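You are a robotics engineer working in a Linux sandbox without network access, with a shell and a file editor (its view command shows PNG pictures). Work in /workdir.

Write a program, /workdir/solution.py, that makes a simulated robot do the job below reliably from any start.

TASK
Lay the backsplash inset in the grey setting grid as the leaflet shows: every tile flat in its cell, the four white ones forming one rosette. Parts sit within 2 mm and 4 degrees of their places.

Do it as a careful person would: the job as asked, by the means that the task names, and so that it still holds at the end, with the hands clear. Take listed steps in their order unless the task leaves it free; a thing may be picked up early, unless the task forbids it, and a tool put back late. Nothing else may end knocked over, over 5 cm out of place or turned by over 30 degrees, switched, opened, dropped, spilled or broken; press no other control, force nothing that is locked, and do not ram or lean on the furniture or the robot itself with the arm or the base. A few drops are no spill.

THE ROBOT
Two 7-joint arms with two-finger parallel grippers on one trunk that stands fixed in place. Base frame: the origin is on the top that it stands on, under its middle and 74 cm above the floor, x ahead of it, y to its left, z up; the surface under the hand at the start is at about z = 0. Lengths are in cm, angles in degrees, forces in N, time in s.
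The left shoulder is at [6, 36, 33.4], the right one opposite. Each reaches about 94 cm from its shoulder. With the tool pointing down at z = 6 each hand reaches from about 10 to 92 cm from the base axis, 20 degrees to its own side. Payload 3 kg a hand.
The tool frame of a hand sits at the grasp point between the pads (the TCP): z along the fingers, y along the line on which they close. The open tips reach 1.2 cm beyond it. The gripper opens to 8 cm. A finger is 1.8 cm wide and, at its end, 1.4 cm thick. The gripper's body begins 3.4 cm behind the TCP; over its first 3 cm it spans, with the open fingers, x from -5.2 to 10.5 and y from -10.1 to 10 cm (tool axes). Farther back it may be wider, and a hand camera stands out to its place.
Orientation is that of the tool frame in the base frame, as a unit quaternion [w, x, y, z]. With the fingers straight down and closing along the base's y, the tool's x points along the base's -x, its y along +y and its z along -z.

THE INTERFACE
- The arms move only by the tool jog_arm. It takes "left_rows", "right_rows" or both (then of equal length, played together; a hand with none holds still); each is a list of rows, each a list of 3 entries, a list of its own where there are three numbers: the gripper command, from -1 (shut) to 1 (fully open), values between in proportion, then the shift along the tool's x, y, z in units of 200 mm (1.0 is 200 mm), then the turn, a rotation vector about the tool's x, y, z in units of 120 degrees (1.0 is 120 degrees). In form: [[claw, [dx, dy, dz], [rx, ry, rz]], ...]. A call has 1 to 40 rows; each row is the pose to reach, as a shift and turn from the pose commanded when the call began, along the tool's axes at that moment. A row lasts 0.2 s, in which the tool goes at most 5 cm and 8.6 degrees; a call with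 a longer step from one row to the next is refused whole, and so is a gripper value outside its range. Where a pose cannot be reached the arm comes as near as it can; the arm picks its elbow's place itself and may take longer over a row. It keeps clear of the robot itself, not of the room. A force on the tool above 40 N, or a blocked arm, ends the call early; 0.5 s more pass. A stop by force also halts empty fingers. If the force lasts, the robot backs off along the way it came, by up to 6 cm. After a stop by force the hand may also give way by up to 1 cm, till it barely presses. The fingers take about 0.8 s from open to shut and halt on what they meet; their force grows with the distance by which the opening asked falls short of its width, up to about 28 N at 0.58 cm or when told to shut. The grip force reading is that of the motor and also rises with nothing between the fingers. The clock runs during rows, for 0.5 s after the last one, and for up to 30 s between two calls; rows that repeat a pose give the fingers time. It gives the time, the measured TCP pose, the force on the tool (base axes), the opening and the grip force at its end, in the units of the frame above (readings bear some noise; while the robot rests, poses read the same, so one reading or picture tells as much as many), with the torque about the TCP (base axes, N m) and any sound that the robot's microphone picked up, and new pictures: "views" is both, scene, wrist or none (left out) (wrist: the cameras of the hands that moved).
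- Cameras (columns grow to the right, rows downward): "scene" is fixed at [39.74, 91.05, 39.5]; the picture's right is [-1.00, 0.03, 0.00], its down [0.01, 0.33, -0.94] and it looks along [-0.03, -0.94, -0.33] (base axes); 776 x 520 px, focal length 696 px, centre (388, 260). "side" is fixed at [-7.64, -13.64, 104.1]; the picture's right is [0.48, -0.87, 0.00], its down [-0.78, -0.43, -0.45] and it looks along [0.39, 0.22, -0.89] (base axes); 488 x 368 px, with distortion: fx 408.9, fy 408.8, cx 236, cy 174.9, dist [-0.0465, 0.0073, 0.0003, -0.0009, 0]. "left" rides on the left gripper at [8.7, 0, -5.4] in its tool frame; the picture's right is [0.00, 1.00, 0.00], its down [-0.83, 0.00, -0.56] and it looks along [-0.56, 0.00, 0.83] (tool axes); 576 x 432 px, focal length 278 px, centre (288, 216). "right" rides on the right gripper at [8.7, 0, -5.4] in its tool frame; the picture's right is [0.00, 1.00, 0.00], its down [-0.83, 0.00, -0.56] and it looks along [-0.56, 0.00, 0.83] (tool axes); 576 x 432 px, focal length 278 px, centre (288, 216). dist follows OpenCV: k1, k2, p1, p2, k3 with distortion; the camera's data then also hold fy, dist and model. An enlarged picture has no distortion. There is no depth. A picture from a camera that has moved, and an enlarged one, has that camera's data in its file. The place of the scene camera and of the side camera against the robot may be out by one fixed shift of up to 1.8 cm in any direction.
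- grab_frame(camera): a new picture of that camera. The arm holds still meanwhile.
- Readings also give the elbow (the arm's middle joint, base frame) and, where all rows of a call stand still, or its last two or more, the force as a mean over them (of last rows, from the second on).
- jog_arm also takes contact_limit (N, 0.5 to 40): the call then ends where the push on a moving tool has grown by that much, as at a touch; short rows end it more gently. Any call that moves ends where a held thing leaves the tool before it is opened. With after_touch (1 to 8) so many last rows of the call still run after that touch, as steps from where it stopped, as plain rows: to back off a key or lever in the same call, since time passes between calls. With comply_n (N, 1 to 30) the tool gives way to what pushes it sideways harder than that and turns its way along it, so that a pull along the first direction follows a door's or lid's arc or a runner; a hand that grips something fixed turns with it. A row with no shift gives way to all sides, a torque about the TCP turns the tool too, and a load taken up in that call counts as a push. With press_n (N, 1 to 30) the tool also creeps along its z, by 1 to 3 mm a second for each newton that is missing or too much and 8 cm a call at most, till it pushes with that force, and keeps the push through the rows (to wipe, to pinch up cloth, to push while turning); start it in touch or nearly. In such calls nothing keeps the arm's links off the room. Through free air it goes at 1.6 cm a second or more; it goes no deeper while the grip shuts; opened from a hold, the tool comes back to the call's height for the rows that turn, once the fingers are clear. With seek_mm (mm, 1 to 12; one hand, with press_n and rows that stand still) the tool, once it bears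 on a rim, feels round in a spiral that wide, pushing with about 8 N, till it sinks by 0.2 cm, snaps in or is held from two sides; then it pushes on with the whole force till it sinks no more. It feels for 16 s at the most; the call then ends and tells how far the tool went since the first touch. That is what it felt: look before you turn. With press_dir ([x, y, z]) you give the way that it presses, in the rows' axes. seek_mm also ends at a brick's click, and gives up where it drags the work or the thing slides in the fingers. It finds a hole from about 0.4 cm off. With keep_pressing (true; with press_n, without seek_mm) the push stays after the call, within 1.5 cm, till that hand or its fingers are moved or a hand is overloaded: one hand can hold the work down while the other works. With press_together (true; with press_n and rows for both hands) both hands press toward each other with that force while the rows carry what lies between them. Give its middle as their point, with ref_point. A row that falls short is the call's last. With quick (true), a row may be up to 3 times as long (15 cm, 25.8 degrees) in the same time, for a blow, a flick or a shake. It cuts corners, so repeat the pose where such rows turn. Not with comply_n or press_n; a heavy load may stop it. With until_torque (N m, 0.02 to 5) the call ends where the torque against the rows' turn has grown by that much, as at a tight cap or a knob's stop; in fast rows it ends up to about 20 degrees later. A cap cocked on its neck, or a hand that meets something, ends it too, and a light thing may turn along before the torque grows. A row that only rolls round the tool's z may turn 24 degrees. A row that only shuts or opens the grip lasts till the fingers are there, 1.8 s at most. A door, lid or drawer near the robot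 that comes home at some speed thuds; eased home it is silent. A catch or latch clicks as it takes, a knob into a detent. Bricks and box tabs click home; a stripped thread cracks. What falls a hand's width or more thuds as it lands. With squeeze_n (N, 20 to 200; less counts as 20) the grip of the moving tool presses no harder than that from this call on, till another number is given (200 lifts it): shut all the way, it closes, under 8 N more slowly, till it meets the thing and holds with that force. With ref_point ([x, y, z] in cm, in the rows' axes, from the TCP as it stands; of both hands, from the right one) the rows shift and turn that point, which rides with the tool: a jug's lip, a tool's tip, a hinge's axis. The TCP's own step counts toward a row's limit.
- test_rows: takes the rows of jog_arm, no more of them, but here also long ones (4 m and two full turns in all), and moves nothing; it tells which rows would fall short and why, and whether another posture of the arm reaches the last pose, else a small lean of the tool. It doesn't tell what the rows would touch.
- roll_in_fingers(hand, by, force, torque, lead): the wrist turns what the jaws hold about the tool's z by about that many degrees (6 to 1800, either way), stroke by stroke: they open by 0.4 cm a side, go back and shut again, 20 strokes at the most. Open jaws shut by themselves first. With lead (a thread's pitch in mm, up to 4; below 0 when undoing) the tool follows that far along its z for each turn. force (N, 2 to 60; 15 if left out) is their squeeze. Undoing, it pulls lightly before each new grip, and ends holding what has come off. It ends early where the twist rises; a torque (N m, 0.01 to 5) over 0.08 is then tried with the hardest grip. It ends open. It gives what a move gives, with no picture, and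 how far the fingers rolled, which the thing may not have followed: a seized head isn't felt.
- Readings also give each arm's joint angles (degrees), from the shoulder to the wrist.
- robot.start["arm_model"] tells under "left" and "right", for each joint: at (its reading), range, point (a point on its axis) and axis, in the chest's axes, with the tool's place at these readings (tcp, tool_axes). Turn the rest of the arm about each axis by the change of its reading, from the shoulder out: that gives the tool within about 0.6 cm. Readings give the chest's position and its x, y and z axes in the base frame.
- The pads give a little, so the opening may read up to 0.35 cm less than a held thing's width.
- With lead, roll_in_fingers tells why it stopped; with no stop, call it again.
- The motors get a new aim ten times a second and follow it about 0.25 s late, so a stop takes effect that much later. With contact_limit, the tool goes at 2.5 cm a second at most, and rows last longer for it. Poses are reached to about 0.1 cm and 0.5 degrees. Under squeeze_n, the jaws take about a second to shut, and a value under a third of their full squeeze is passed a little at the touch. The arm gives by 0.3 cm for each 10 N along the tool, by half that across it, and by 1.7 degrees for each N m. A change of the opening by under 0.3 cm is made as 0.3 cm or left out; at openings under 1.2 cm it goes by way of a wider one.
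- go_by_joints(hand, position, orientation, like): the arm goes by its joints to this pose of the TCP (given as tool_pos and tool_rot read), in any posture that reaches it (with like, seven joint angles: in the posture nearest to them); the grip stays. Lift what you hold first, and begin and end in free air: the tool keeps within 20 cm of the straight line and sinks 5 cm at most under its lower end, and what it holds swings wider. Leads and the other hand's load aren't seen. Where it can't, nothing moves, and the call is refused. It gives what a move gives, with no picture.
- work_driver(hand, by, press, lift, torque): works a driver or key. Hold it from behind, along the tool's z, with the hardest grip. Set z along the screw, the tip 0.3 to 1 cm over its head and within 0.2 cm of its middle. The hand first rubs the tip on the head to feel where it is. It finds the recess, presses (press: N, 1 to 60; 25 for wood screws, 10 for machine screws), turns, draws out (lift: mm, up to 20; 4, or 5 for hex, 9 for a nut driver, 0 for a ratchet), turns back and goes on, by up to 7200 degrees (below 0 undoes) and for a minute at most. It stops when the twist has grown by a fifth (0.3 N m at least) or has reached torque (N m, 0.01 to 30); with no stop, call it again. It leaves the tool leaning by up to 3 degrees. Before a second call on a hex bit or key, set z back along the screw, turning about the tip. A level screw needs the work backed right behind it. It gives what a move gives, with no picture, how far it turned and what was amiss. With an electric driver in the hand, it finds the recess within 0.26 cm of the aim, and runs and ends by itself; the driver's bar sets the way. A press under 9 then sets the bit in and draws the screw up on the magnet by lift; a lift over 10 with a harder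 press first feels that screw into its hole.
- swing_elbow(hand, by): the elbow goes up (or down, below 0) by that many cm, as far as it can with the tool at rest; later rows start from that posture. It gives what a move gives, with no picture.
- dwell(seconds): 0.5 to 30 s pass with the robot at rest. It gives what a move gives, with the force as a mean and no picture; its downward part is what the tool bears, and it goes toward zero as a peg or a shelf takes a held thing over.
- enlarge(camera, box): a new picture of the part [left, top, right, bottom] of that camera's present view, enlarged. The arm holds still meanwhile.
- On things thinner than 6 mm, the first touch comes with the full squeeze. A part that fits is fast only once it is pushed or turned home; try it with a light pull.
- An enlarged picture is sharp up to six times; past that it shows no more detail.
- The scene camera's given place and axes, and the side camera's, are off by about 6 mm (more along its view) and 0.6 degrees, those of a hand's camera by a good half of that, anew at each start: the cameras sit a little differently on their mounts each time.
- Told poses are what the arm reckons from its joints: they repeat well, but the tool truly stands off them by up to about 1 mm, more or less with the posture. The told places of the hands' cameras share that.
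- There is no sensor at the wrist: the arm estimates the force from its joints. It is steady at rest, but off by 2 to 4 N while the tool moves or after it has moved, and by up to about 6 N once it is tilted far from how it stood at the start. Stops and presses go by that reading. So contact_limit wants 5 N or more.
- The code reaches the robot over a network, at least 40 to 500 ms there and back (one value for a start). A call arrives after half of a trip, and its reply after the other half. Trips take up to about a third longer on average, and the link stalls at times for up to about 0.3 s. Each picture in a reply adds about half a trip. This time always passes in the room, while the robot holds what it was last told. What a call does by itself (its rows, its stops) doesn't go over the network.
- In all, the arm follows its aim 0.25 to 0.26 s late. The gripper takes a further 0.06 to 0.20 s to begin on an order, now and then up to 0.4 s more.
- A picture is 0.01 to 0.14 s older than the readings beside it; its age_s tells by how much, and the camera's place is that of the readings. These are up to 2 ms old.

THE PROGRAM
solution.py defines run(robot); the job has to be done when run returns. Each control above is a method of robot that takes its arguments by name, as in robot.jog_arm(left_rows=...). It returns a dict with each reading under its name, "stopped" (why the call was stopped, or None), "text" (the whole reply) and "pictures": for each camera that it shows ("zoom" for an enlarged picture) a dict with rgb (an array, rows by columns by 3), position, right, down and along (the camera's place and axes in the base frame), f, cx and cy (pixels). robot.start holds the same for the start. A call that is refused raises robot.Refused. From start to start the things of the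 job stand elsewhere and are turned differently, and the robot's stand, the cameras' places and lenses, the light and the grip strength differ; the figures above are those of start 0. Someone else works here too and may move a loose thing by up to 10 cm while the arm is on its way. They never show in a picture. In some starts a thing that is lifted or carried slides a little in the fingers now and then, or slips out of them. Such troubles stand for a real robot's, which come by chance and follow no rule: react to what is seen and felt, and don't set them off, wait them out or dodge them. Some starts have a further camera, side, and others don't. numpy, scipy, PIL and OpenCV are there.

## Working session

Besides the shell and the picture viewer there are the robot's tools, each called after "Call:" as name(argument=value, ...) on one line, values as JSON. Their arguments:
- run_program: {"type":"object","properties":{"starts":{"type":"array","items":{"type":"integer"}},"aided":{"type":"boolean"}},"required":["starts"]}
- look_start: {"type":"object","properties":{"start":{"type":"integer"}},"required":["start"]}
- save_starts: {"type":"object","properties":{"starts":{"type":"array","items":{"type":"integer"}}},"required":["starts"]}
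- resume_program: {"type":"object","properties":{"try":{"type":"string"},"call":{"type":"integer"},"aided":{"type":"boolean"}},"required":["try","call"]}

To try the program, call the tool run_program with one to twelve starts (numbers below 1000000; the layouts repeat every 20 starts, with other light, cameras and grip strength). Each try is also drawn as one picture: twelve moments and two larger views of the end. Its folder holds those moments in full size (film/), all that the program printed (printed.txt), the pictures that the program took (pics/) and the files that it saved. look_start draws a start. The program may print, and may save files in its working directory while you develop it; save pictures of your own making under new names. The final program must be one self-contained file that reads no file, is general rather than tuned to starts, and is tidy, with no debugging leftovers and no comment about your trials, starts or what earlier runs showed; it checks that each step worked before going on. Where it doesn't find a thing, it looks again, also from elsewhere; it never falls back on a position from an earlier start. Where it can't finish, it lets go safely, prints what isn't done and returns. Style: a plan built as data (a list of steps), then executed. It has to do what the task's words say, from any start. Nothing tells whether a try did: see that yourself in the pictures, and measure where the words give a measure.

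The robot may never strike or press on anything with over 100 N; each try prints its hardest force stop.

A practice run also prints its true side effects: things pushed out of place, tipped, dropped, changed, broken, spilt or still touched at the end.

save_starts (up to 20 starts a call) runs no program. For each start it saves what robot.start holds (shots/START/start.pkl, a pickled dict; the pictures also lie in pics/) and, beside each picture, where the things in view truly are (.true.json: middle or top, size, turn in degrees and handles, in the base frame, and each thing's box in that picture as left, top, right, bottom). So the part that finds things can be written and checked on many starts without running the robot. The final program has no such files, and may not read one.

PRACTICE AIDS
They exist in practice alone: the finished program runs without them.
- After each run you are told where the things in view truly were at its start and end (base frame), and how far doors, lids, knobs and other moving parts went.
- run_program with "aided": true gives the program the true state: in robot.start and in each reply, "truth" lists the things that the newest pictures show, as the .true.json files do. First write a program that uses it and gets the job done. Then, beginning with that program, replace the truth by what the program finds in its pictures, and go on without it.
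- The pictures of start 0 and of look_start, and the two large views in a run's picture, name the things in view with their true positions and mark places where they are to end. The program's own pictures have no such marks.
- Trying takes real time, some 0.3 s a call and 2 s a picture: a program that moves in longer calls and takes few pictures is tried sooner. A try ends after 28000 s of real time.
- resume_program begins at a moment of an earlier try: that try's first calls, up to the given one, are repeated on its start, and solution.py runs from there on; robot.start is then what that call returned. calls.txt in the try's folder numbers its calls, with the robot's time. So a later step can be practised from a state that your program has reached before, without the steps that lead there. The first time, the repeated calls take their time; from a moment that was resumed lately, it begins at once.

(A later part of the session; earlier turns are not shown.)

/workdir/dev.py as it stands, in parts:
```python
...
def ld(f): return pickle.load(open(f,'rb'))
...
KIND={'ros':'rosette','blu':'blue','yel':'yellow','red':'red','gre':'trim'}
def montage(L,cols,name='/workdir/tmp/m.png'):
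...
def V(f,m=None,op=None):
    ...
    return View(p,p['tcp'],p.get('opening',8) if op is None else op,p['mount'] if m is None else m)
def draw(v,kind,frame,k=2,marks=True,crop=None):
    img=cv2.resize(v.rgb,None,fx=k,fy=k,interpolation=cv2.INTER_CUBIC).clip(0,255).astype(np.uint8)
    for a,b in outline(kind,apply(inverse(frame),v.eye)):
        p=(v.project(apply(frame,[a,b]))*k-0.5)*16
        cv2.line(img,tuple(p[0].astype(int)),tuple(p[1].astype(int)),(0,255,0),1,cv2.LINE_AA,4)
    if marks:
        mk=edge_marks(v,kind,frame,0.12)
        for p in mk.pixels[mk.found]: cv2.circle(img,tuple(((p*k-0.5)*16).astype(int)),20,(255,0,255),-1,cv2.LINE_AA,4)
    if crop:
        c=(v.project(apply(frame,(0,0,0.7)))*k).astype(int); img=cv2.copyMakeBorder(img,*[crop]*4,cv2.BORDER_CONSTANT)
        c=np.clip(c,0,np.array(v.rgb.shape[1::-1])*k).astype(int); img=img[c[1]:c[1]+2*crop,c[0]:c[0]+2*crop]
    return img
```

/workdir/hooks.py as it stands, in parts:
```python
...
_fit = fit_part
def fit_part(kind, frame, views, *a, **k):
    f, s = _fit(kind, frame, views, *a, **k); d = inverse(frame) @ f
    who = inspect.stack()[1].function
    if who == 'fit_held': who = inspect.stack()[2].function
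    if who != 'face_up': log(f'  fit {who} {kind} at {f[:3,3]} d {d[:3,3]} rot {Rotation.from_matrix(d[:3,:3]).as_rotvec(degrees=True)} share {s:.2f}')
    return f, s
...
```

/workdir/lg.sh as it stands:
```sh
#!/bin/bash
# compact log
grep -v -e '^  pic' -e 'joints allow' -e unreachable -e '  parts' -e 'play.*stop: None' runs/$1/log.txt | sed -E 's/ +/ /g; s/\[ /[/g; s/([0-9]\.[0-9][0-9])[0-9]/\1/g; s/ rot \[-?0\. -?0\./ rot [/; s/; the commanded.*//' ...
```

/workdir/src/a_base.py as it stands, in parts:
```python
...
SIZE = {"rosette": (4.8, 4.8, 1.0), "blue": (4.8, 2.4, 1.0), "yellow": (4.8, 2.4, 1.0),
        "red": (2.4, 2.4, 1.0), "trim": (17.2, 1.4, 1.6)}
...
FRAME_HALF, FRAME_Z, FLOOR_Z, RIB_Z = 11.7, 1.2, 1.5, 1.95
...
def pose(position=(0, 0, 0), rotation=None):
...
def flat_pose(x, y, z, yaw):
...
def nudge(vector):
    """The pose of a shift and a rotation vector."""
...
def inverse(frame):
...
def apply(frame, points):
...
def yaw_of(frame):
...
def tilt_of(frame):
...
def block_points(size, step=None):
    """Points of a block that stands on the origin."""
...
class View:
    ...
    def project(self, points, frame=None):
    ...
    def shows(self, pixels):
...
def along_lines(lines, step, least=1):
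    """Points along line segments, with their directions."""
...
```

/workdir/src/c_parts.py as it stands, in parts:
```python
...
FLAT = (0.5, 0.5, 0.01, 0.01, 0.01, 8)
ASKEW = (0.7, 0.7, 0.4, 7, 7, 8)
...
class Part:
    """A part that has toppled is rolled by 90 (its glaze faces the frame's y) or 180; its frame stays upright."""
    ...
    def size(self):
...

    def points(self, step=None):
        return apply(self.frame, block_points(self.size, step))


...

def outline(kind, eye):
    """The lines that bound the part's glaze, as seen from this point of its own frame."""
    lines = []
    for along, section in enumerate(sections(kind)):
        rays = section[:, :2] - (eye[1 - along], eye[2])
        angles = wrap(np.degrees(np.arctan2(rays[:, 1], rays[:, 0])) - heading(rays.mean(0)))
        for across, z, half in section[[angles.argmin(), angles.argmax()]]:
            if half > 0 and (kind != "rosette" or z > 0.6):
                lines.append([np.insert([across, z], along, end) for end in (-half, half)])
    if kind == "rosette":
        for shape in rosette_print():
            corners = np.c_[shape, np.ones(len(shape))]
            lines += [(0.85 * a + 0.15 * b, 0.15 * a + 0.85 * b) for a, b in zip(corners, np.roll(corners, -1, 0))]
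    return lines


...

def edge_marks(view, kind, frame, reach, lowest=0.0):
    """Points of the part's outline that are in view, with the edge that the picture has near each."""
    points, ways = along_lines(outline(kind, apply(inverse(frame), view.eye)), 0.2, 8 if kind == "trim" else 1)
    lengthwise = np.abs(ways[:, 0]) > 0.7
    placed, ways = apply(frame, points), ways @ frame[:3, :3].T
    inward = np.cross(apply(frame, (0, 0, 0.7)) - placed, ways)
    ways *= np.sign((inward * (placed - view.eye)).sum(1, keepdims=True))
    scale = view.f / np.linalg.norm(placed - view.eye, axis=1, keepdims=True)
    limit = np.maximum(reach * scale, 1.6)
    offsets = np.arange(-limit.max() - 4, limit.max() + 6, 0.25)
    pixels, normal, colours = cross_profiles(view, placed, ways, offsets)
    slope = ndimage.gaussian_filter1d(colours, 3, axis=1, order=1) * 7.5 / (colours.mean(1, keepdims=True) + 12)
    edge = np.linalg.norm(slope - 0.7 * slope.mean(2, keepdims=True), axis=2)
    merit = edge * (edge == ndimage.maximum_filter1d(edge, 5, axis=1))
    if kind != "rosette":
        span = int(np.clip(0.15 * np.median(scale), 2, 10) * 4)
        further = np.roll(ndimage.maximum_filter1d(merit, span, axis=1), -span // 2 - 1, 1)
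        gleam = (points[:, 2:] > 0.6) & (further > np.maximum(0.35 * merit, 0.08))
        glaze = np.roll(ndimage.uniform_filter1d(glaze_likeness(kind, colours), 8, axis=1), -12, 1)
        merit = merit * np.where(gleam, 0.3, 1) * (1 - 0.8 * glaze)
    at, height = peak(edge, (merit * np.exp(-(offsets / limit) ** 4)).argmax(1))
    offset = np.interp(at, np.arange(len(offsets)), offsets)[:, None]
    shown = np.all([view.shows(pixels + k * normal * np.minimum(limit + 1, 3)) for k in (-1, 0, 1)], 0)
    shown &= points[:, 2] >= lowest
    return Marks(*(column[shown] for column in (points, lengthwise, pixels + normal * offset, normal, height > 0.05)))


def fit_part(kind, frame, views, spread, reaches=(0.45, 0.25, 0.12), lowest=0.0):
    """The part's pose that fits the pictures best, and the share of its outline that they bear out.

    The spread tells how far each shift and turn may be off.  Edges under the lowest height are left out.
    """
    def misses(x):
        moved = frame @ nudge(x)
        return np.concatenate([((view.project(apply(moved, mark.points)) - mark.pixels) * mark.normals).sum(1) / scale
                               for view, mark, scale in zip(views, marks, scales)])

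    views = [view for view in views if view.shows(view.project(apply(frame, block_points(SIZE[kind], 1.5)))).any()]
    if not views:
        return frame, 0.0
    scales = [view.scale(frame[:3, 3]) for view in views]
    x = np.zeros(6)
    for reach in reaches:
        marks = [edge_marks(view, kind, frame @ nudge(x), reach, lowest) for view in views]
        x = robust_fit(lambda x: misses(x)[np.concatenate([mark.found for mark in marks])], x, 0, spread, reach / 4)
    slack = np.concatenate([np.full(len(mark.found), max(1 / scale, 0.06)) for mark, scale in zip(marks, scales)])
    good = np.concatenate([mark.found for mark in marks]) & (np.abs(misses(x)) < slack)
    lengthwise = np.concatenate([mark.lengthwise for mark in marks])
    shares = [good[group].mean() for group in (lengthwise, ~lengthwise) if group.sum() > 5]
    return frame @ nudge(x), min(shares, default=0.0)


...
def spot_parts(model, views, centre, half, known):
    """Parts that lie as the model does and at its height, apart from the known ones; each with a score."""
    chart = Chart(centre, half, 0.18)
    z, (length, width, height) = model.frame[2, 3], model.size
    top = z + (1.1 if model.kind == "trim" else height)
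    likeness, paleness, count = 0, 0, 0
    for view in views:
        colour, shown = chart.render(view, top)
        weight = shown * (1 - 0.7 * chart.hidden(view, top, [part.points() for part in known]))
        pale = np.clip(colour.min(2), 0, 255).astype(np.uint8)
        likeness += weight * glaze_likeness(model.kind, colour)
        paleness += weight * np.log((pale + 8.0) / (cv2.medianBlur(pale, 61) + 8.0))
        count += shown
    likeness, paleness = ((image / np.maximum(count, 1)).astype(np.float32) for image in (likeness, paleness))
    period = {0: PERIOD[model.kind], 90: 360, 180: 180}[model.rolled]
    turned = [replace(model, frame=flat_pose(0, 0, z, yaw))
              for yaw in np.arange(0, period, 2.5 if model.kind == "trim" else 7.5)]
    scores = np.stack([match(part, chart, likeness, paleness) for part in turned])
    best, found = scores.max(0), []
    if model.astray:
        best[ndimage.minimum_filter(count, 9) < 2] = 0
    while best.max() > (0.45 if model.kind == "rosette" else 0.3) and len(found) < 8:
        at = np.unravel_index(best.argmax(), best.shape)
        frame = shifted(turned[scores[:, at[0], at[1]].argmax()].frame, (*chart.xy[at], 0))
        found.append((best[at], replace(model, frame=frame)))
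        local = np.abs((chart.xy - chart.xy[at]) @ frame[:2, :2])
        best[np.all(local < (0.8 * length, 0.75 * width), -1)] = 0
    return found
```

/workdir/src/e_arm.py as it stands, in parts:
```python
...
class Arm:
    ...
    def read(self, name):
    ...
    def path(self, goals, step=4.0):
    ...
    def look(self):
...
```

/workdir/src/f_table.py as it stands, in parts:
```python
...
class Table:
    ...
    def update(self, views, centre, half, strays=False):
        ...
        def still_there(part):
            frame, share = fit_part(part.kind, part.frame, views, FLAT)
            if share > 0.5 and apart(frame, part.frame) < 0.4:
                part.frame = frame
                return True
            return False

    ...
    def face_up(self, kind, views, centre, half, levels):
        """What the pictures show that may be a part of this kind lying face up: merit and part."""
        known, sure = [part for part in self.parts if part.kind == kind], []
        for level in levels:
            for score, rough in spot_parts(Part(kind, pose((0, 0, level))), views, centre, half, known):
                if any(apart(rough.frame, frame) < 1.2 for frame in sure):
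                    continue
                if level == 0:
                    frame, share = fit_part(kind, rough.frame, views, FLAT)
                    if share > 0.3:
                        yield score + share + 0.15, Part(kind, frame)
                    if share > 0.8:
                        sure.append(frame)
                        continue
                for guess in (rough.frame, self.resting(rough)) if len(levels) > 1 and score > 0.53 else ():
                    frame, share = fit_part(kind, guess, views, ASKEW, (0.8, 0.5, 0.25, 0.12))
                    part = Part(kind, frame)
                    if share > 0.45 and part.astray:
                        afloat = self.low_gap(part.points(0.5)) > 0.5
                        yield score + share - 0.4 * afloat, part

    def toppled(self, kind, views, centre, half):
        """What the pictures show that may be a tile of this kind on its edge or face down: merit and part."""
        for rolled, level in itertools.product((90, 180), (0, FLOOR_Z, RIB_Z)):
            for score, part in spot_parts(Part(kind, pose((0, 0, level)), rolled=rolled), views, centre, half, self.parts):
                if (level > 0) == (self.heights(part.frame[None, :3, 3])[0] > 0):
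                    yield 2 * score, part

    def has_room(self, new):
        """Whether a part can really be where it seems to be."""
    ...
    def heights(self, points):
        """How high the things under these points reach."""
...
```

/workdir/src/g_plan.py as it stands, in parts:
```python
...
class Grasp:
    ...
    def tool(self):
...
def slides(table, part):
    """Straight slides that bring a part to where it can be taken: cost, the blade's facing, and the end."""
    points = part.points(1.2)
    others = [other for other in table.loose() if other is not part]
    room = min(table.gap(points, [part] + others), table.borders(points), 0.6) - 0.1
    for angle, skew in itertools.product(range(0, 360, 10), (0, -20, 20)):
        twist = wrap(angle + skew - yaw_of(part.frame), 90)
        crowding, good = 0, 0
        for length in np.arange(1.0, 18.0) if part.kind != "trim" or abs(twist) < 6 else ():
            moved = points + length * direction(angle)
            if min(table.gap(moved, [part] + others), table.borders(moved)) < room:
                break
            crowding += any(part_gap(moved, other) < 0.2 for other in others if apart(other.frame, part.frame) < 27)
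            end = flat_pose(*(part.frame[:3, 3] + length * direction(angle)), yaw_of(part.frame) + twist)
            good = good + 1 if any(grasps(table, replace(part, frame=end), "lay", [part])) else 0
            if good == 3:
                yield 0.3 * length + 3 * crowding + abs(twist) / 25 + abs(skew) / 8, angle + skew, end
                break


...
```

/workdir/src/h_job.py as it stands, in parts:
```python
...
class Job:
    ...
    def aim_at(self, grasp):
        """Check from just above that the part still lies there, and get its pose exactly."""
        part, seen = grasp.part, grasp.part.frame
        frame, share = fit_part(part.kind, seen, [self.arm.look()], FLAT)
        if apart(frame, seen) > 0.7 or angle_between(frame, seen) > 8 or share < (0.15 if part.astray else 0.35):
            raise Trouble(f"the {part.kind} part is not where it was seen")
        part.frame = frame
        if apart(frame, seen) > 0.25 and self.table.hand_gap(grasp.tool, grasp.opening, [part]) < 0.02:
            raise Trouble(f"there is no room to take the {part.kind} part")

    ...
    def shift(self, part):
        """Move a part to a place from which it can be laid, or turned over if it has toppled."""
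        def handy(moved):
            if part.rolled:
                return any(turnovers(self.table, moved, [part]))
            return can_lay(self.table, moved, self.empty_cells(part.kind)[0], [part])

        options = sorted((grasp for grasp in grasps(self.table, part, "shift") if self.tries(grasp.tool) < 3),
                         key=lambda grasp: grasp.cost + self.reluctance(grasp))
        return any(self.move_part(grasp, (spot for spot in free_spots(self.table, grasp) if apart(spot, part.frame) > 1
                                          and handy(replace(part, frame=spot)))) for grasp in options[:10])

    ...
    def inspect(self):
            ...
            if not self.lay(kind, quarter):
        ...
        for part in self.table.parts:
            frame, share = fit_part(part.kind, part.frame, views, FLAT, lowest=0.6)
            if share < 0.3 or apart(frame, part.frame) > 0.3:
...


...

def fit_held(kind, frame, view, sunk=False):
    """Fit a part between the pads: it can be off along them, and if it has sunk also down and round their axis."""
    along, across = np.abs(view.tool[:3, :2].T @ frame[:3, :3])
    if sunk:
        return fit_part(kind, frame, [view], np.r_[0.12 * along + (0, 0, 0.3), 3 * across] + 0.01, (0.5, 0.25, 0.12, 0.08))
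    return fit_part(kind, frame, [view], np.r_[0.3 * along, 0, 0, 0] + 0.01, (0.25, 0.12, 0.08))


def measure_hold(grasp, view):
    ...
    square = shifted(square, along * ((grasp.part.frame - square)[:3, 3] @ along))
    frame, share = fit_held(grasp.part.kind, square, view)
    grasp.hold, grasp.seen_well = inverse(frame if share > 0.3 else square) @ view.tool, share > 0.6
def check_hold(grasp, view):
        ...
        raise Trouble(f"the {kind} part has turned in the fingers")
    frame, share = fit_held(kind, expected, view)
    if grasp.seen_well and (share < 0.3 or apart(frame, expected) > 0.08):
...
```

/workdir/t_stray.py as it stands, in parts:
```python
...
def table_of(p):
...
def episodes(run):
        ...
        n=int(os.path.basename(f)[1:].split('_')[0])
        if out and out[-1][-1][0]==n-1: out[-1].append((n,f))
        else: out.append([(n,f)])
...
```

```bash
cd /workdir && ./lg.sh 021_start0 200 | grep -v 'play t' | head -120; ls runs/021_start0/*search.pkl | wc -l
```

```text
7s get_bearings left
38s get_bearings right
80s take_stock
 astray [] missing {}
112s search [40.81 -20.46 0. ]
 fit still_there blue at [24.42 -23.86 0.00] d [0.00 -0.04 0. ] rot [ -0.26] share 0.56
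 fit still_there blue at [31.97 -33.19 -0.00] d [0.02 -0.01 -0. ] rot [ 0.14] share 0.83
 fit still_there trim at [44.99 -19.13 -0. ] d [-0.02 -0.00 -0. ] rot [ 0.01] share 0.52
 fit still_there yellow at [31.22 -23.73 0.00] d [-0.00 0.03 -0. ] rot [ -0.20] share 0.75
 fit still_there blue at [33.32 -18.07 0.00] d [0.02 0.01 0.00] rot [ -0.35] share 0.75
 fit still_there trim at [40.77 -20.46 0. ] d [0. 0.03 -0. ] rot [ -0.24] share 0.00
 fit still_there yellow at [29.00 -12.05 0. ] d [0.03 0.01 0. ] rot [ 0.07] share 0.81
 astray [] missing {}
132s search [39. -20.5 0. ]
 fit still_there blue at [24.37 -23.86 0.00] d [0.03 0.02 0. ] rot [ -0.14] share 0.66
 fit still_there blue at [31.95 -33.18 -0.00] d [-0.01 0.01 -0. ] rot [ -0.05] share 0.76
 fit still_there trim at [44.97 -19.12 0.00] d [0.01 0.02 0.00] rot [ -0.08] share 0.67
 fit still_there yellow at [31.19 -23.73 0.00] d [0.03 -0.00 -0.00] rot [ 0.35] share 0.94
 fit still_there blue at [33.28 -18.08 0.00] d [-0.03 -0.00 -0. ] rot [ 0.04] share 1.00
 fit still_there blue at [21.63 -12.22 0.00] d [-0.00 -0.00 0. ] rot [ -0.01] share 0.75
 fit still_there yellow at [28.95 -12.05 -0. ] d [-0.05 0.00 -0. ] rot [ 0.18] share 0.75
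 fit still_there trim at [39.04 -20.48 -0.00] d [-0. -0.05 0. ] rot [ -0.08] share 0.00
 astray [] missing {}
139s shift yellow [28.95 -12.05 -0. ]
139s pick left yellow [28.95 -12.05 -0. ] yaw -167 hold [0. 0. 1.62] tilt 0 w 2.4 op 3.7
152s put [31. -12. 0.1] yaw 0.0 tilt 0.0
159s turn_over yellow [31. -12. 0.]
159s pick left yellow [31. -12. 0.] yaw -90 hold [-0. -0.60 1.68 ] tilt 48 w 4.8 op 6.1
177s put [26.51 -15. 1.27] yaw -90.0 tilt 78.0
183s look_round [26.51 -15. 1.17]
183s search [26.51 -15. 1.17]
 fit still_there blue at [24.40 -23.91 0.00] d [-0.04 0.03 0.00] rot [ 0.50] share 0.75
 fit still_there yellow at [14.8 -26.06 0.00] d [0.01 -0.00 0. ] rot [ 0.12] share 1.00
 fit still_there yellow at [11.91 -11.23 0.00] d [-0.04 -0.01 0. ] rot [ 0.49] share 0.75
 fit still_there blue at [31.93 -33.21 -0.00] d [-0.02 -0.01 -0. ] rot [ -0.10] share 1.00
 fit still_there yellow at [31.21 -23.71 0.00] d [-0.01 -0.01 0. ] rot [ -0.12] share 0.78
 fit still_there blue at [33.29 -18.10 0.00] d [0.01 -0.02 -0.00] rot [ 0.22] share 0.50
 fit still_there blue at [21.61 -12.22 0. ] d [-0.01 0.00 -0.00] rot [ -0.04] share 1.00
 fit still_there blue at [24.41 -23.90 0.00] d [-0.00 -0.01 0. ] rot [ 0.01] share 0.83
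 fit still_there yellow at [14.80 -26.07 0.00] d [0. -0.01 0.00] rot [ -0.13] share 0.99
 fit still_there yellow at [11.94 -11.21 0.00] d [0.02 0.00 -0. ] rot [ 0.05] share 0.80
 fit still_there blue at [31.93 -33.21 -0.00] d [-0. -0. -0.] rot [ -0.00] share 1.00
 fit still_there trim at [45.01 -19.14 0.00] d [-0.01 -0.04 0.00] rot [ 0.06] share 1.00
 fit still_there yellow at [31.22 -23.71 0.00] d [-0.00 -0.00 0. ] rot [ 0.12] share 0.80
 fit still_there blue at [21.62 -12.23 0. ] d [0.00 -0.00 -0. ] rot [ -0.08] share 1.00
 fit still_there trim at [41.05 -20.40 0. ] d [-0.01 -0.03 0. ] rot [ -0.17] share 0.81
 fit still_there blue at [33.29 -18.10 -0.00] d [0.00 0.00 -0.00] rot [ -0.09] share 0.67
 astray [('yel', [27.3, -14.9, 0.0], -90, 0, 90)] missing {}
199s turn_over yellow [27.29 -14.94 0. ]
199s pick left yellow [27.29 -14.94 0. ] yaw -0 hold [0. 0. 2.02] tilt 0 w 4.8 op 6.1
219s put [29. -11.10 0.47] yaw 0.0 tilt 48.0
226s look_round [29. -11.10 0.37]
226s search [29. -11.10 0.37]
 fit still_there blue at [24.44 -23.86 0.00] d [-0.00 -0.03 -0. ] rot [ -0.25] share 0.81
 fit still_there yellow at [11.95 -11.20 0.00] d [0.02 0.00 0. ] rot [ -0.80] share 0.67
 fit still_there yellow at [31.25 -23.67 0.00] d [-0.02 -0.04 -0. ] rot [ -0.27] share 0.83
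 fit still_there blue at [21.65 -12.20 0.00] d [0.02 0.02 0.00] rot [ 0.51] share 0.56
 fit still_there blue at [33.33 -18.07 -0.00] d [0.03 0.02 -0. ] rot [ -0.28] share 0.83
 fit still_there blue at [24.43 -23.87 0.00] d [0.00 0.00 0.00] rot [ 0.09] share 0.86
 fit still_there yellow at [14.82 -26.08 0.00] d [0.01 -0.01 -0.00] rot [ 0.03] share 1.00
 fit still_there yellow at [11.95 -11.18 0.00] d [0. 0.01 -0. ] rot [ 0.82] share 0.67
 fit still_there yellow at [31.25 -23.68 0.00] d [-0.00 0.00 0. ] rot [ 0.01] share 0.76
 fit still_there blue at [21.65 -12.20 0.00] d [-0.00 0. 0.00] rot [ -0.09] share 0.69
 fit still_there trim at [41.04 -20.4 0.00] d [0.00 0.01 0.00] rot [ 0.09] share 0.99
 fit still_there blue at [33.33 -18.09 -0.00] d [-0.00 -0.01 -0.00] rot [ -0.11] share 0.76
 astray [('yel', [28.9, -12.3, 0.0], 0, 0, 180)] missing {}
239s rescue yellow [28.88 -12.30 0. ]
239s turn_over yellow [28.88 -12.30 0. ]
239s pick left yellow [28.88 -12.30 0. ] yaw -90 hold [-0. -0.60 1.68 ] tilt 48 w 4.8 op 6.1
 TROUBLE in turn_over: the left arm has no free way to [26. -15. 5.]
 TROUBLE in rescue: the left arm has no free way to [26. -15. 5.]
253s recover
256s set_aside
257s put [28.88 -12.30 0.1 ] yaw 0.0 tilt 0.0
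264s look_round [28.93 -12.84 3.74]
264s search [28.93 -12.84 3.74]
 fit still_there blue at [24.45 -23.88 0.00] d [-0.02 -0.00 -0.00] rot [ -0.01] share 0.77
 fit still_there yellow at [14.85 -26.15 0.00] d [0.00 -0.08 -0. ] rot [ 0.15] share 1.00
 fit still_there yellow at [11.96 -11.23 0.00] d [-0.00 -0.04 0. ] rot [ 0.09] share 0.85
 fit still_there trim at [45.02 -19.15 0.00] d [-0.01 -0.00 -0. ] rot [ 0.07] share 1.00
 fit still_there yellow at [31.25 -23.7 0.00] d [-0.00 0.01 -0. ] rot [ 0.10] share 0.81
 fit still_there blue at [21.63 -12.22 0.00] d [-0.01 -0.02 -0.00] rot [ -0.47] share 0.53
 fit still_there blue at [33.33 -18.09 -0.00] d [0.00 -0.00 -0.00] rot [ 0.26] share 1.00
 fit still_there blue at [24.44 -23.88 0.00] d [0.00 0.01 0. ] rot [ 0.18] share 0.84
 fit still_there yellow at [14.82 -26.08 0.00] d [-0.00 0.08 -0. ] rot [ -0.26] share 1.00
 fit still_there yellow at [11.96 -11.21 0.00] d [0.00 0.01 0.00] rot [ 0.10] share 0.82
 fit still_there trim at [45.02 -19.15 0. ] d [-0. -0.00 -0.00] rot [ -0.00] share 0.90
 fit still_there yellow at [31.25 -23.70 0.00] d [0.00 0.00 0. ] rot [ 0.02] share 0.74
 fit still_there blue at [21.63 -12.22 -0. ] d [0. 0.00 -0.00] rot [ 0.01] share 0.69
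 fit still_there trim at [41.04 -20.40 0.01] d [-0.00 -0.00 0.00] rot [ 0.01] share 1.00
 fit still_there blue at [33.32 -18.10 -0.00] d [-0.01 -0.00 -0.00] rot [ 0.02] share 0.80
 astray [('yel', [28.8, -12.2, 0.0], 0, 0, 180)] missing {}
277s shift red [38.37 30.02 -0.00]
277s pick left red [38.37 30.02 -0.00] yaw 23 hold [0. 0. 1.62] tilt 0 w 2.4 op 3.7
295s put [37. 30. 0.1] yaw 0.0 tilt 0.0
302s turn_over red [37. 30. 0.]
302s pick left red [37. 30. 0.] yaw -90 hold [-0. -0.60 1.68 ] tilt 48 w 2.4 op 3.7
316s put [37. 29.51 1.27] yaw 0.0 tilt 78.0
323s look_round [37. 29.51 1.17]
323s search [37. 29.51 1.17]
 fit still_there rosette at [22.70 30.52 0.00] d [0.06 0.06 0.00] rot [ 0.35] share 1.00
 fit still_there rosette at [29.57 22.24 0.00] d [-0.03 0.04 0.00] rot [ 0.28] share 0.99
 fit still_there trim at [42.76 31.31 0.00] d [-0.02 0.09 0. ] rot [ 0.50] share 0.83
 fit still_there red at [36.14 19.08 -0. ] d [0.01 0.08 -0. ] rot [ 0.12] share 0.97
 fit still_there trim at [52.49 23.69 -0.00] d [-0.01 -0.01 -0.00] rot [ -0.06] share 0.81
 fit still_there red at [20.81 23.56 0. ] d [-0.01 -0.01 -0. ] rot [ -0.30] share 0.81
 fit still_there rosette at [22.70 30.51 0.00] d [0.00 0.00 0.00] rot [ 0.03] share 1.00
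 fit still_there rosette at [29.57 22.23 0.00] d [-0.00 0.00 0.00] rot [ 0.01] share 0.99
 fit still_there trim at [42.76 31.31 0.00] d [0. 0.00 0.00] rot [ -0.03] share 0.80
 fit still_there red at [36.14 19.07 -0.00] d [-0.00 -0.00 -0. ] rot [ -0.24] share 0.96
 fit still_there trim at [52.48 23.68 -0.00] d [-0. 0.00 -0.00] rot [ 0.08] share 0.84
 fit still_there red at [20.81 23.54 -0. ] d [0.00 -0.02 -0.00] rot [ -0.37] share 0.91
 astray [('yel', [28.8, -12.2, 0.0], 0, 0, 180), ('red', [56.7, 33.0, 0.0], 75, 0, 180)] missing {}
337s turn_over yellow [28.81 -12.24 0. ]
337s pick left yellow [28.81 -12.24 0. ] yaw -90 hold [0. 0.60 1.68 ] tilt 48 w 4.8 op 6.1
 TROUBLE in turn_over: the left arm has no free way to [26. -15. 5.]
349s recover
351s set_aside
352s put [28.81 -12.24 0.1 ] yaw 180.0 tilt 0.0
360s look_round [28.83 -12.81 3.64]
25
```

```bash
cd /workdir && cat > tmp/vs.py <<'E'
import sys; sys.path.insert(0,'/workdir')
from dev import *
fs=sorted(glob.glob('runs/021_start0/v*_search.pkl'))
for f in fs:
    p=ld(f); print(f[-18:],p['point'],p['hand'],[(t['name'][:3],t['centre'],t['tilt']) for t in p['truth'] if t['name'][:3] in KIND and t['tilt']>5])
E
python3 tmp/vs.py
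```

```text
t0/v017_search.pkl [ 40.817 -20.46    0.   ] left []
t0/v018_search.pkl [ 40.817 -20.46    0.   ] left []
t0/v019_search.pkl [ 39.  -20.5   0. ] left []
t0/v020_search.pkl [ 39.  -20.5   0. ] left []
t0/v021_search.pkl [ 26.511 -15.      1.174] left [('yel', [27.3, -14.9, 1.2], 90)]
t0/v022_search.pkl [ 26.511 -15.      1.174] left [('yel', [27.3, -14.9, 1.2], 90)]
t0/v023_search.pkl [ 26.511 -15.      1.174] left [('yel', [27.3, -14.9, 1.2], 90)]
t0/v024_search.pkl [ 29.    -11.108   0.372] left []
t0/v025_search.pkl [ 29.    -11.108   0.372] left []
t0/v026_search.pkl [ 29.    -11.108   0.372] left []
t0/v027_search.pkl [ 28.93 -12.84   3.74] left [('yel', [28.9, -12.2, 0.5], 180)]
t0/v028_search.pkl [ 28.93 -12.84   3.74] left [('yel', [28.9, -12.2, 0.5], 180)]
t0/v029_search.pkl [ 28.93 -12.84   3.74] left [('yel', [28.9, -12.2, 0.5], 180)]
t0/v030_search.pkl [37.    29.511  1.174] left [('yel', [28.9, -12.2, 0.5], 180), ('red', [37.0, 30.3, 1.2], 90)]
t0/v031_search.pkl [37.    29.511  1.174] left [('yel', [28.9, -12.2, 0.5], 180), ('red', [37.0, 30.3, 1.2], 90)]
t0/v032_search.pkl [37.    29.511  1.174] left [('yel', [28.9, -12.2, 0.5], 180), ('red', [37.0, 30.3, 1.2], 90)]
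t0/v033_search.pkl [ 28.83 -12.81   3.64] left [('yel', [28.9, -12.3, 0.5], 180), ('red', [37.0, 30.3, 1.2], 90)]
t0/v034_search.pkl [ 28.83 -12.81   3.64] left [('yel', [28.9, -12.3, 0.5], 180), ('red', [37.0, 30.3, 1.2], 90)]
t0/v035_search.pkl [ 28.83 -12.81   3.64] left [('yel', [28.9, -12.3, 0.5], 180), ('red', [37.0, 30.3, 1.2], 90)]
t0/v036_search.pkl [28.648 23.648  2.387] left [('ros', [29.1, 24.2, 2.4], 90), ('yel', [28.9, -12.3, 0.5], 180), ('red', [37.0, 30.3, 1.2], 90)]
t0/v037_search.pkl [28.648 23.648  2.387] left [('ros', [29.1, 24.2, 2.4], 90), ('yel', [28.9, -12.3, 0.5], 180), ('red', [37.0, 30.3, 1.2], 90)]
t0/v038_search.pkl [28.648 23.648  2.387] right [('ros', [29.1, 24.2, 2.4], 90), ('yel', [28.9, -12.3, 0.5], 180), ('red', [37.0, 30.3, 1.2], 90)]
t0/v039_search.pkl [45.03 14.91  3.4 ] right [('ros', [29.1, 24.2, 2.4], 90), ('yel', [28.9, -12.3, 0.5], 180), ('red', [37.0, 30.3, 1.2], 90)]
t0/v040_search.pkl [45.03 14.91  3.4 ] right [('ros', [29.1, 24.2, 2.4], 90), ('yel', [28.9, -12.3, 0.5], 180), ('red', [37.0, 30.3, 1.2], 90)]
t0/v041_search.pkl [45.03 14.91  3.4 ] right [('ros', [29.1, 24.2, 2.4], 90), ('yel', [28.9, -12.3, 0.5], 180), ('red', [37.0, 30.3, 1.2], 90)]
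```

```bash
cd /workdir && cat > tmp/vs.py <<'E'
import sys; sys.path.insert(0,'/workdir')
from dev import *
L=[]
for n in (30,31,32,36,37,38):
    v=V(f'runs/021_start0/v{n:03d}_search.pkl'); L.append(v.rgb)
montage(L,3)
E
python3 tmp/vs.py
```

```text
(no output)
```

View /workdir/tmp/m.png

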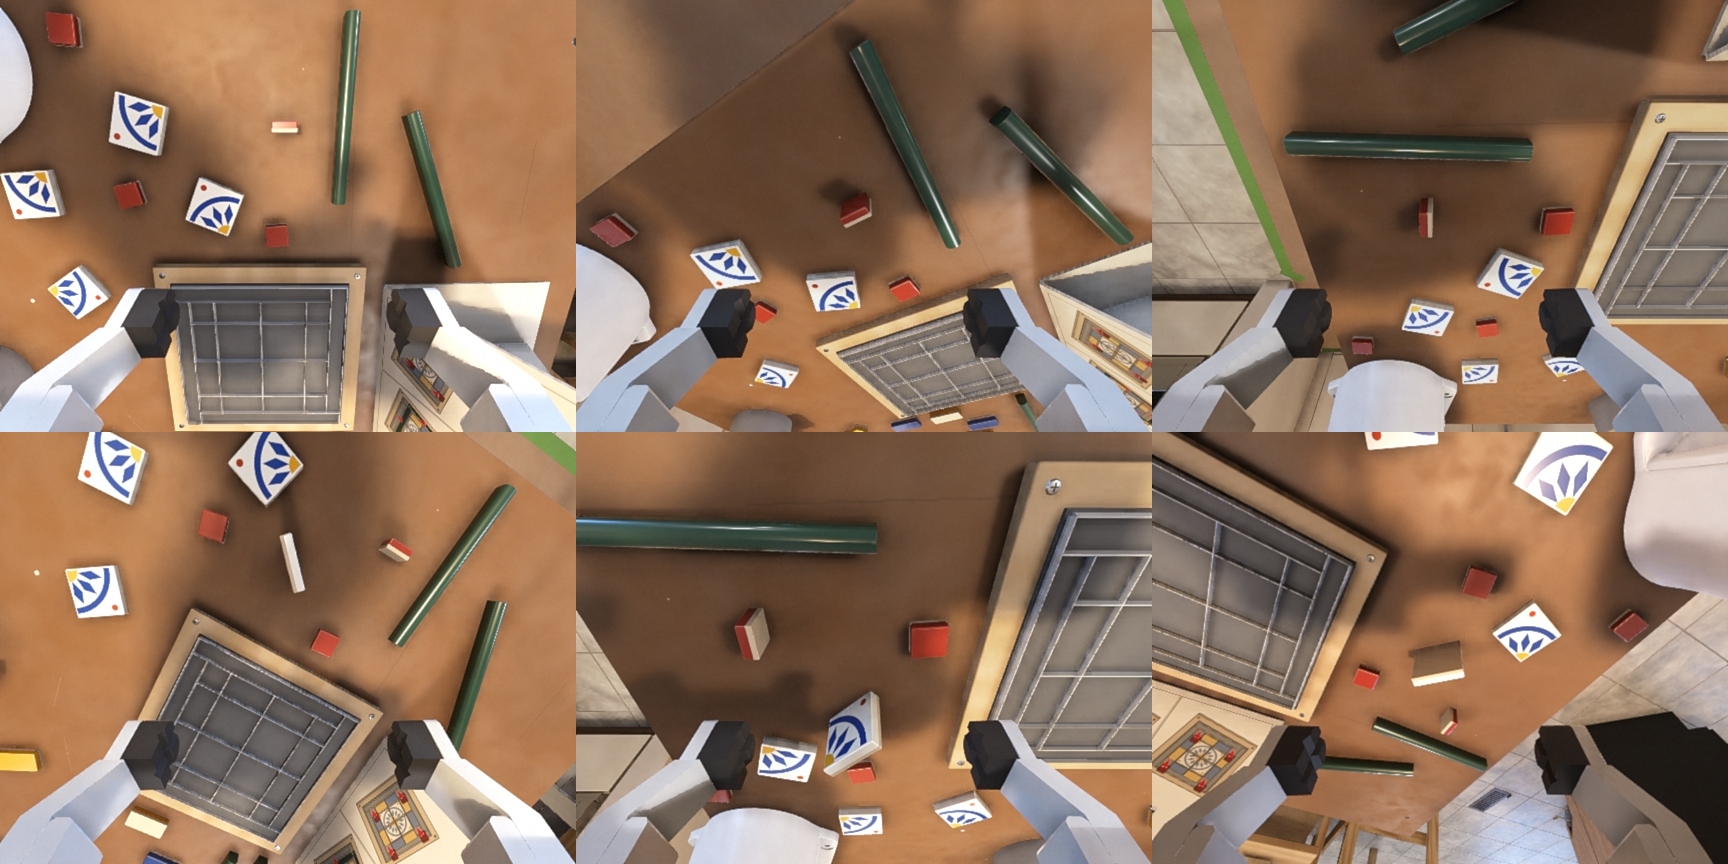

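```bash
cd /workdir && cp -r src tmp/src_v2 && python3 - <<'E'
import re
def sub(f,a,b,n=1):
    s=open(f).read(); assert s.count(a)>=1,(f,a); 
    if n==1: assert s.count(a)==1,(f,a,s.count(a))
    open(f,'w').write(s.replace(a,b))
c='src/c_parts.py'
sub(c,'''def outline(kind, eye):
    """The lines that bound the part's glaze, as seen from this point of its own frame."""
''','''def block_outline(size, eye):
    """The edges that bound a plain block: those at which just one of the two faces is turned to the eye."""
    half, middle = np.array(size) / 2, np.array([0, 0, size[2] / 2])
    edges = [np.insert(signs, along, 0) for along in range(3) for signs in itertools.product((1, -1), repeat=2)]
    return [[middle + signs * half + way * (signs == 0) * (half - 0.15) for way in (-1, 1)]
            for signs in edges if np.sum(signs * (eye - middle) > half) == 1]


def glaze_outline(kind, eye):
    """The lines that bound the part's glaze, as seen from this point of its own frame."""
''')
sub(c,'''def edge_marks(view, kind, frame, reach, lowest=0.0):
    """Points of the part's outline that are in view, with the edge that the picture has near each."""
    points, ways = along_lines(outline(kind, apply(inverse(frame), view.eye)), 0.2, 8 if kind == "trim" else 1)
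''','''def edge_marks(view, part, reach, lowest=0.0):
    """Points of the part's outline that are in view, with the edge that the picture has near each."""
    kind, frame, eye = part.kind, part.frame, apply(inverse(part.frame), view.eye)
    lines = block_outline(part.size, eye) if part.rolled else glaze_outline(kind, eye)
    points, ways = along_lines(lines, 0.2, 8 if kind == "trim" else 1)
''')
sub(c,'def fit_part(kind, frame, views, spread,','def fit_part(part, views, spread,')
sub(c,'''    views = [view for view in views if view.shows(view.project(apply(frame, block_points(SIZE[kind], 1.5)))).any()]
''','''    frame, views = part.frame, [view for view in views if view.shows(view.project(part.points(1.5))).any()]
''')
sub(c,'edge_marks(view, kind, frame @ nudge(x), reach, lowest)','edge_marks(view, part.at(frame @ nudge(x)), reach, lowest)')
sub(c,'''    def points(self, step=None):
''','''    def at(self, frame):
        return replace(self, frame=frame)

    def points(self, step=None):
''')
sub(c,'replace(model, frame=flat_pose(0, 0, z, yaw))\n              for','model.at(flat_pose(0, 0, z, yaw)) for')
sub(c,'replace(model, frame=frame)','model.at(frame)')
t='src/f_table.py'
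sub(t,'fit_part(part.kind, part.frame, views, FLAT)','fit_part(part, views, FLAT)')
sub(t,'fit_part(kind, rough.frame, views, FLAT)','fit_part(rough, views, FLAT)')
sub(t,'fit_part(kind, guess, views, ASKEW','fit_part(rough.at(guess), views, ASKEW')
sub(t,'''            for score, part in spot_parts(Part(kind, pose((0, 0, level)), rolled=rolled), views, centre, half, self.parts):
                if (level > 0) == (self.heights(part.frame[None, :3, 3])[0] > 0):
                    yield 2 * score, part
''','''            model = Part(kind, pose((0, 0, level)), rolled=rolled)
            for score, rough in spot_parts(model, views, centre, half, self.parts):
                if (level > 0) == (self.heights(rough.frame[None, :3, 3])[0] > 0):
                    frame, share = fit_part(rough, views, ASKEW if level else FLAT, (0.3, 0.2, 0.12))
                    if share > 0.45:
                        yield score + share, rough.at(frame)
''')
g='src/g_plan.py'
sub(g,'replace(part, frame=end)','part.at(end)')
j='src/h_job.py'
sub(j,'fit_part(part.kind, seen, [self.arm.look()], FLAT)','fit_part(part, [self.arm.look()], FLAT)')
sub(j,'handy(replace(part, frame=spot))','handy(part.at(spot))')
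sub(j,'fit_part(part.kind, part.frame, views, FLAT, lowest=0.6)','fit_part(part, views, FLAT, lowest=0.6)')
sub(j,'def fit_held(kind, frame, view, sunk=False):','def fit_held(part, view, sunk=False):')
sub(j,'view.tool[:3, :2].T @ frame[:3, :3])\n    if sunk','view.tool[:3, :2].T @ part.frame[:3, :3])\n    if sunk')
sub(j,'fit_part(kind, frame, [view]','fit_part(part, [view]',0)
sub(j,'fit_held(grasp.part.kind, square, view)','fit_held(grasp.part.at(square), view)')
sub(j,'fit_held(kind, expected, view','fit_held(grasp.part.at(expected), view',0)
h='hooks.py'
sub(h,'''def fit_part(kind, frame, views, *a, **k):
    f, s = _fit(kind, frame, views, *a, **k); d = inverse(frame) @ f''','''def fit_part(part, views, *a, **k):
    kind, frame = part.kind, part.frame
    f, s = _fit(part, views, *a, **k); d = inverse(frame) @ f''')
sub(h,"if who != 'face_up':","if who not in ('face_up', 'toppled', 'still_there'):")
d='dev.py'
sub(d,'def draw(v,kind,frame,k=2,marks=True,crop=None):\n','def draw(v,kind,frame,k=2,marks=True,crop=None,rolled=0):\n    part=Part(kind,frame,rolled=rolled)\n')
sub(d,'for a,b in outline(kind,apply(inverse(frame),v.eye)):','for a,b in (block_outline(part.size,apply(inverse(frame),v.eye)) if rolled else glaze_outline(kind,apply(inverse(frame),v.eye))):')
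sub(d,'edge_marks(v,kind,frame,0.12)','edge_marks(v,part,0.12)')
s='t_stray.py'
sub(s,"if out and out[-1][-1][0]==n-1:","if out and out[-1][-1][0]==n-1 and np.allclose(ld(f).get('point',0),ld(out[-1][-1][1]).get('point',0)) :")
E
cat > t_top.py <<'E'
from t_stray import *
for run in sys.argv[1:]:
    run,*only=run.split(':')
    for ep in episodes(run):
        if only and str(ep[0][0]) not in only: continue
        p=ld(ep[0][1]); T=table_of(p); vs=[V(f) for _,f in ep]
        tr=[t for t in p['truth'] if t['name'][:3] in KIND and t['tilt']>60]
        if not tr: continue
        print(run,[n for n,_ in ep],[(t['name'][:3],t['centre'],t['yaw'],t['tilt']) for t in tr])
        T.parts=[q for q in T.parts if not q.astray]
        T.parts=[q for q in T.parts if q.laid or any(np.linalg.norm(np.array(t['centre'][:2])-q.frame[:2,3])<0.6 and t['tilt']<5 for t in p['truth']) or not any(np.linalg.norm(np.array(t['centre'][:2])-q.frame[:2,3])<6 for t in tr)]
        for kind in {KIND[t['name'][:3]] for t in tr}:
            for rolled, level in itertools.product((90, 180), (0, FLOOR_Z, RIB_Z)):
                model = Part(kind, pose((0, 0, level)), rolled=rolled)
                for score, rough in spot_parts(model, vs, np.array(p['point'][:2]), 21, T.parts):
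                    if (level > 0) == (T.heights(rough.frame[None, :3, 3])[0] > 0):
                        frame, share = fit_part(rough, vs, ASKEW if level else FLAT, (0.3, 0.2, 0.12))
                        true=any(np.linalg.norm(np.array(t['centre'][:2])-frame[:2,3])<1 and KIND[t['name'][:3]]==kind for t in tr)
                        if T.has_room(rough.at(frame)) and (true or share>0.3): print('   ','*' if true else ' ',kind,rolled,level,'score %.2f share %.2f'%(score,share),frame[:3,3],round(yaw_of(frame)),round(tilt_of(frame)))
E
ls runs; python3 t_top.py 021_start0 020_start0 020_start2 2>&1 | head -150
```

```text
002_start1
003_start4
004_start4
005_start4
006_start4
007_start0
007_start1
007_start2
007_start3
008_start10
008_start11
008_start4
008_start5
008_start6
008_start7
008_start8
008_start9
009_start12
009_start13
009_start14
009_start15
009_start16
009_start17
009_start18
009_start19
010_start0
011_start0
012_start0
013_start0
014_start0
015_start0
016_start0
017_start1
018_start1
018_start3
019_start1
020_start0
020_start2
021_start0
021_start0 [21, 22, 23] [('yel', [27.3, -14.9, 1.2], -90.0, 90)]
    * yellow 90 0 score 0.88 share 0.84 [ 27.243 -14.915  -0.   ] -91 0
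    * yellow 90 0 score 0.36 share 0.23 [ 28.132 -14.838   0.   ] 67 0
021_start0 [27, 28, 29] [('yel', [28.9, -12.2, 0.5], -179.0, 180)]
    * yellow 180 0 score 0.90 share 0.88 [ 28.858 -12.22   -0.001] 1 0
021_start0 [30, 31, 32] [('yel', [28.9, -12.2, 0.5], -179.0, 180), ('red', [37.0, 30.3, 1.2], -90.0, 90)]
    * red 90 0 score 0.75 share 0.74 [37.023 30.25  -0.   ] -1 0
    * red 90 0 score 0.33 share 0.19 [36.738 31.025 -0.   ] -127 0
021_start0 [33, 34, 35] [('yel', [28.9, -12.3, 0.5], -180.0, 180), ('red', [37.0, 30.3, 1.2], -90.0, 90)]
    * yellow 180 0 score 0.90 share 0.89 [ 28.863 -12.281   0.   ] 1 0
      red 180 0 score 0.84 share 0.47 [ 27.669 -12.294   0.   ] 1 0
021_start0 [36, 37, 38] [('ros', [29.1, 24.2, 2.4], 44.0, 90), ('yel', [28.9, -12.3, 0.5], -180.0, 180), ('red', [37.0, 30.3, 1.2], -90.0, 90)]
      yellow 180 1.5 score 0.43 share 0.39 [24.843 14.445  1.364] 1 1
    * red 90 0 score 0.99 share 0.65 [37.045 30.317  0.   ] 3 0
021_start0 [39, 40, 41] [('ros', [29.1, 24.2, 2.4], 44.0, 90), ('yel', [28.9, -12.3, 0.5], -180.0, 180), ('red', [37.0, 30.3, 1.2], -90.0, 90)]
      yellow 180 1.5 score 0.49 share 0.33 [44.954 12.341  1.673] 92 8
    * red 90 0 score 0.96 share 0.78 [37.076 30.376  0.   ] 0 0
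020_start0 [78, 79, 80] [('blu', [34.8, -11.0, 1.2], 51.0, 90)]
    * blue 90 0 score 1.00 share 0.81 [ 34.793 -11.02   -0.001] -129 0
020_start0 [82, 83] [('blu', [34.8, -11.0, 1.2], 51.0, 90)]
    * blue 90 0 score 0.76 share 0.67 [ 34.788 -10.98   -0.   ] -128 0
020_start0 [85, 86] [('blu', [34.8, -11.0, 1.2], 51.0, 90)]
    * blue 90 0 score 0.92 share 0.71 [ 34.776 -11.015  -0.   ] -128 0
      blue 90 1.5 score 0.30 share 0.31 [27.575 -3.253  1.287] 1 2
020_start0 [88, 89] [('blu', [34.8, -11.0, 1.2], 51.0, 90)]
    * blue 90 0 score 0.97 share 0.71 [ 34.774 -10.976  -0.001] -128 0
      blue 180 0 score 0.43 share 0.35 [55.83  -9.473 -0.   ] 137 0
020_start0 [91, 92] [('blu', [34.8, -11.0, 1.2], 51.0, 90)]
    * blue 90 0 score 0.74 share 0.10 [ 34.171 -11.753  -0.   ] -130 0
020_start0 [94, 95] [('blu', [34.8, -11.0, 1.2], 51.0, 90)]
020_start0 [96, 97] [('blu', [34.8, -11.0, 1.2], 51.0, 90)]
020_start0 [99, 100] [('blu', [34.8, -11.0, 1.2], 51.0, 90)]
    * blue 90 0 score 0.78 share 0.79 [ 34.787 -10.971  -0.   ] -128 0
020_start0 [102, 103] [('blu', [34.8, -11.0, 1.2], 51.0, 90)]
    * blue 90 0 score 0.96 share 0.79 [ 34.771 -11.016  -0.   ] -128 0
020_start0 [105, 106] [('blu', [34.8, -11.0, 1.2], 51.0, 90)]
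    * blue 90 0 score 0.94 share 0.71 [ 34.783 -11.015  -0.   ] -127 0
      blue 180 0 score 0.38 share 0.35 [56.183 -3.597  0.   ] 139 0
020_start0 [108, 109] [('blu', [34.8, -11.0, 1.2], 51.0, 90)]
    * blue 90 0 score 0.96 share 0.83 [ 34.793 -10.981  -0.001] -128 0
      blue 90 1.95 score 0.33 share 0.44 [35.227 -7.834  1.749] -124 6
020_start0 [111, 112] [('blu', [34.8, -11.0, 1.2], 51.0, 90)]
    * blue 90 0 score 0.97 share 0.67 [ 34.788 -11.013  -0.001] -128 0
020_start0 [114, 115] [('blu', [34.8, -11.0, 1.2], 51.0, 90)]
    * blue 90 0 score 1.00 share 0.64 [ 34.762 -11.032  -0.   ] -129 0
    * blue 180 0 score 0.36 share 0.39 [ 35.04  -11.838   0.   ] 51 0
020_start0 [117, 118] [('blu', [34.8, -11.0, 1.2], 51.0, 90)]
    * blue 90 0 score 0.93 share 0.70 [ 34.757 -11.009  -0.001] -129 0
      blue 90 0 score 0.31 share 0.39 [ 53.991 -14.47    0.   ] 94 0
020_start0 [119, 120] [('blu', [34.8, -11.0, 1.2], 51.0, 90)]
020_start2 [88, 89] [('blu', [25.1, -9.9, 1.2], -5.0, 90)]
    * blue 90 0 score 0.90 share 0.82 [25.033 -9.946 -0.   ] 176 0
    * blue 180 0 score 0.46 share 0.25 [ 24.816 -10.36   -0.   ] 164 0
020_start2 [91, 92] [('blu', [25.1, -9.9, 1.2], -5.0, 90)]
    * blue 90 0 score 0.83 share 0.75 [25.126 -9.859 -0.001] 176 0
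    * blue 180 0 score 0.57 share 0.44 [ 24.918 -10.601  -0.001] 175 0
020_start2 [94, 95, 96, 97] [('blu', [25.1, -9.9, 1.2], -5.0, 90)]
    * blue 90 0 score 0.76 share 0.89 [25.102 -9.874 -0.002] 176 0
    * blue 180 0 score 0.56 share 0.42 [ 24.913 -10.394  -0.001] 180 0
020_start2 [106, 107, 108, 109] [('blu', [25.1, -9.9, 1.2], -5.0, 90)]
    * blue 90 0 score 0.90 share 0.73 [25.049 -9.97  -0.   ] 175 0
    * blue 180 0 score 0.55 share 0.18 [ 24.243 -10.318   0.   ] 158 0
020_start2 [110, 111] [('blu', [25.1, -9.9, 1.2], -5.0, 90)]
      blue 180 1.95 score 0.33 share 0.42 [27.239 14.877  1.809] 5 4
020_start2 [113, 114] [('blu', [25.1, -9.9, 1.2], -5.0, 90)]
    * blue 90 0 score 0.93 share 0.82 [25.079 -9.919  0.   ] 177 0
    * blue 180 0 score 0.50 share 0.25 [ 24.417 -10.04    0.   ] 175 0
020_start2 [116, 117, 118, 119] [('blu', [25.1, -9.9, 1.2], -5.0, 90)]
    * blue 90 0 score 0.92 share 0.65 [25.07  -9.938  0.   ] 177 0
020_start2 [128, 129] [('blu', [25.1, -9.9, 1.2], -5.0, 90)]
    * blue 90 0 score 0.88 share 0.45 [25.069 -9.876 -0.001] 175 0
    * blue 180 0 score 0.69 share 0.33 [ 25.186 -10.154   0.   ] 176 0
      blue 180 1.5 score 0.55 share 0.38 [24.778 -5.532  1.442] 179 1
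      blue 180 1.95 score 0.54 share 0.38 [24.787 -5.203  1.793] 0 3
020_start2 [131, 132] [('blu', [25.1, -9.9, 1.2], -5.0, 90)]
    * blue 90 0 score 0.93 share 0.86 [25.064 -9.921 -0.001] 177 0
    * blue 180 0 score 0.72 share 0.17 [ 25.089 -10.127   0.   ] 171 0
      blue 180 1.95 score 0.45 share 0.33 [23.726 -3.857  2.355] 90 4
020_start2 [134, 135] [('blu', [25.1, -9.9, 1.2], -5.0, 90)]
    * blue 90 0 score 0.76 share 0.92 [25.121 -9.912  0.   ] 177 0
020_start2 [137, 138] [('blu', [25.1, -9.9, 1.2], -5.0, 90)]
      blue 180 0 score 0.39 share 0.35 [ 25.777 -11.844   0.   ] 74 0
      blue 180 1.5 score 0.45 share 0.31 [25.867 14.632  1.605] 3 4
      blue 180 1.95 score 0.47 share 0.31 [26.007 14.63   1.748] 3 5
020_start2 [140, 141, 142] [('blu', [25.1, -9.9, 1.2], -5.0, 90)]
    * blue 90 0 score 0.84 share 0.83 [25.099 -9.895 -0.001] 177 0
    * blue 180 0 score 0.49 share 0.39 [ 24.524 -10.445  -0.   ] 166 0
020_start2 [144, 145] [('blu', [25.1, -9.9, 1.2], -5.0, 90)]
    * blue 180 0 score 0.59 share 0.53 [ 24.971 -10.613  -0.   ] 174 0
020_start2 [147, 148] [('blu', [25.1, -9.9, 1.2], -5.0, 90)]
020_start2 [150, 151] [('blu', [25.1, -9.9, 1.2], -5.0, 90)]
    * blue 90 0 score 0.80 share 0.90 [25.1   -9.866 -0.   ] 177 0
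    * blue 180 0 score 0.44 share 0.58 [ 24.421 -10.493  -0.001] 173 0
020_start2 [153, 154] [('blu', [25.1, -9.9, 1.2], -5.0, 90)]
    * blue 90 0 score 0.77 share 0.82 [25.132 -9.849 -0.002] 176 0
    * blue 180 0 score 0.45 share 0.46 [ 24.694 -10.421  -0.   ] 179 0
020_start2 [156, 157] [('blu', [25.1, -9.9, 1.2], -5.0, 90)]
    * blue 90 0 score 0.82 share 0.83 [25.112 -9.854 -0.001] 176 0
    * blue 180 0 score 0.47 share 0.40 [ 24.708 -10.454  -0.001] 179 0
```

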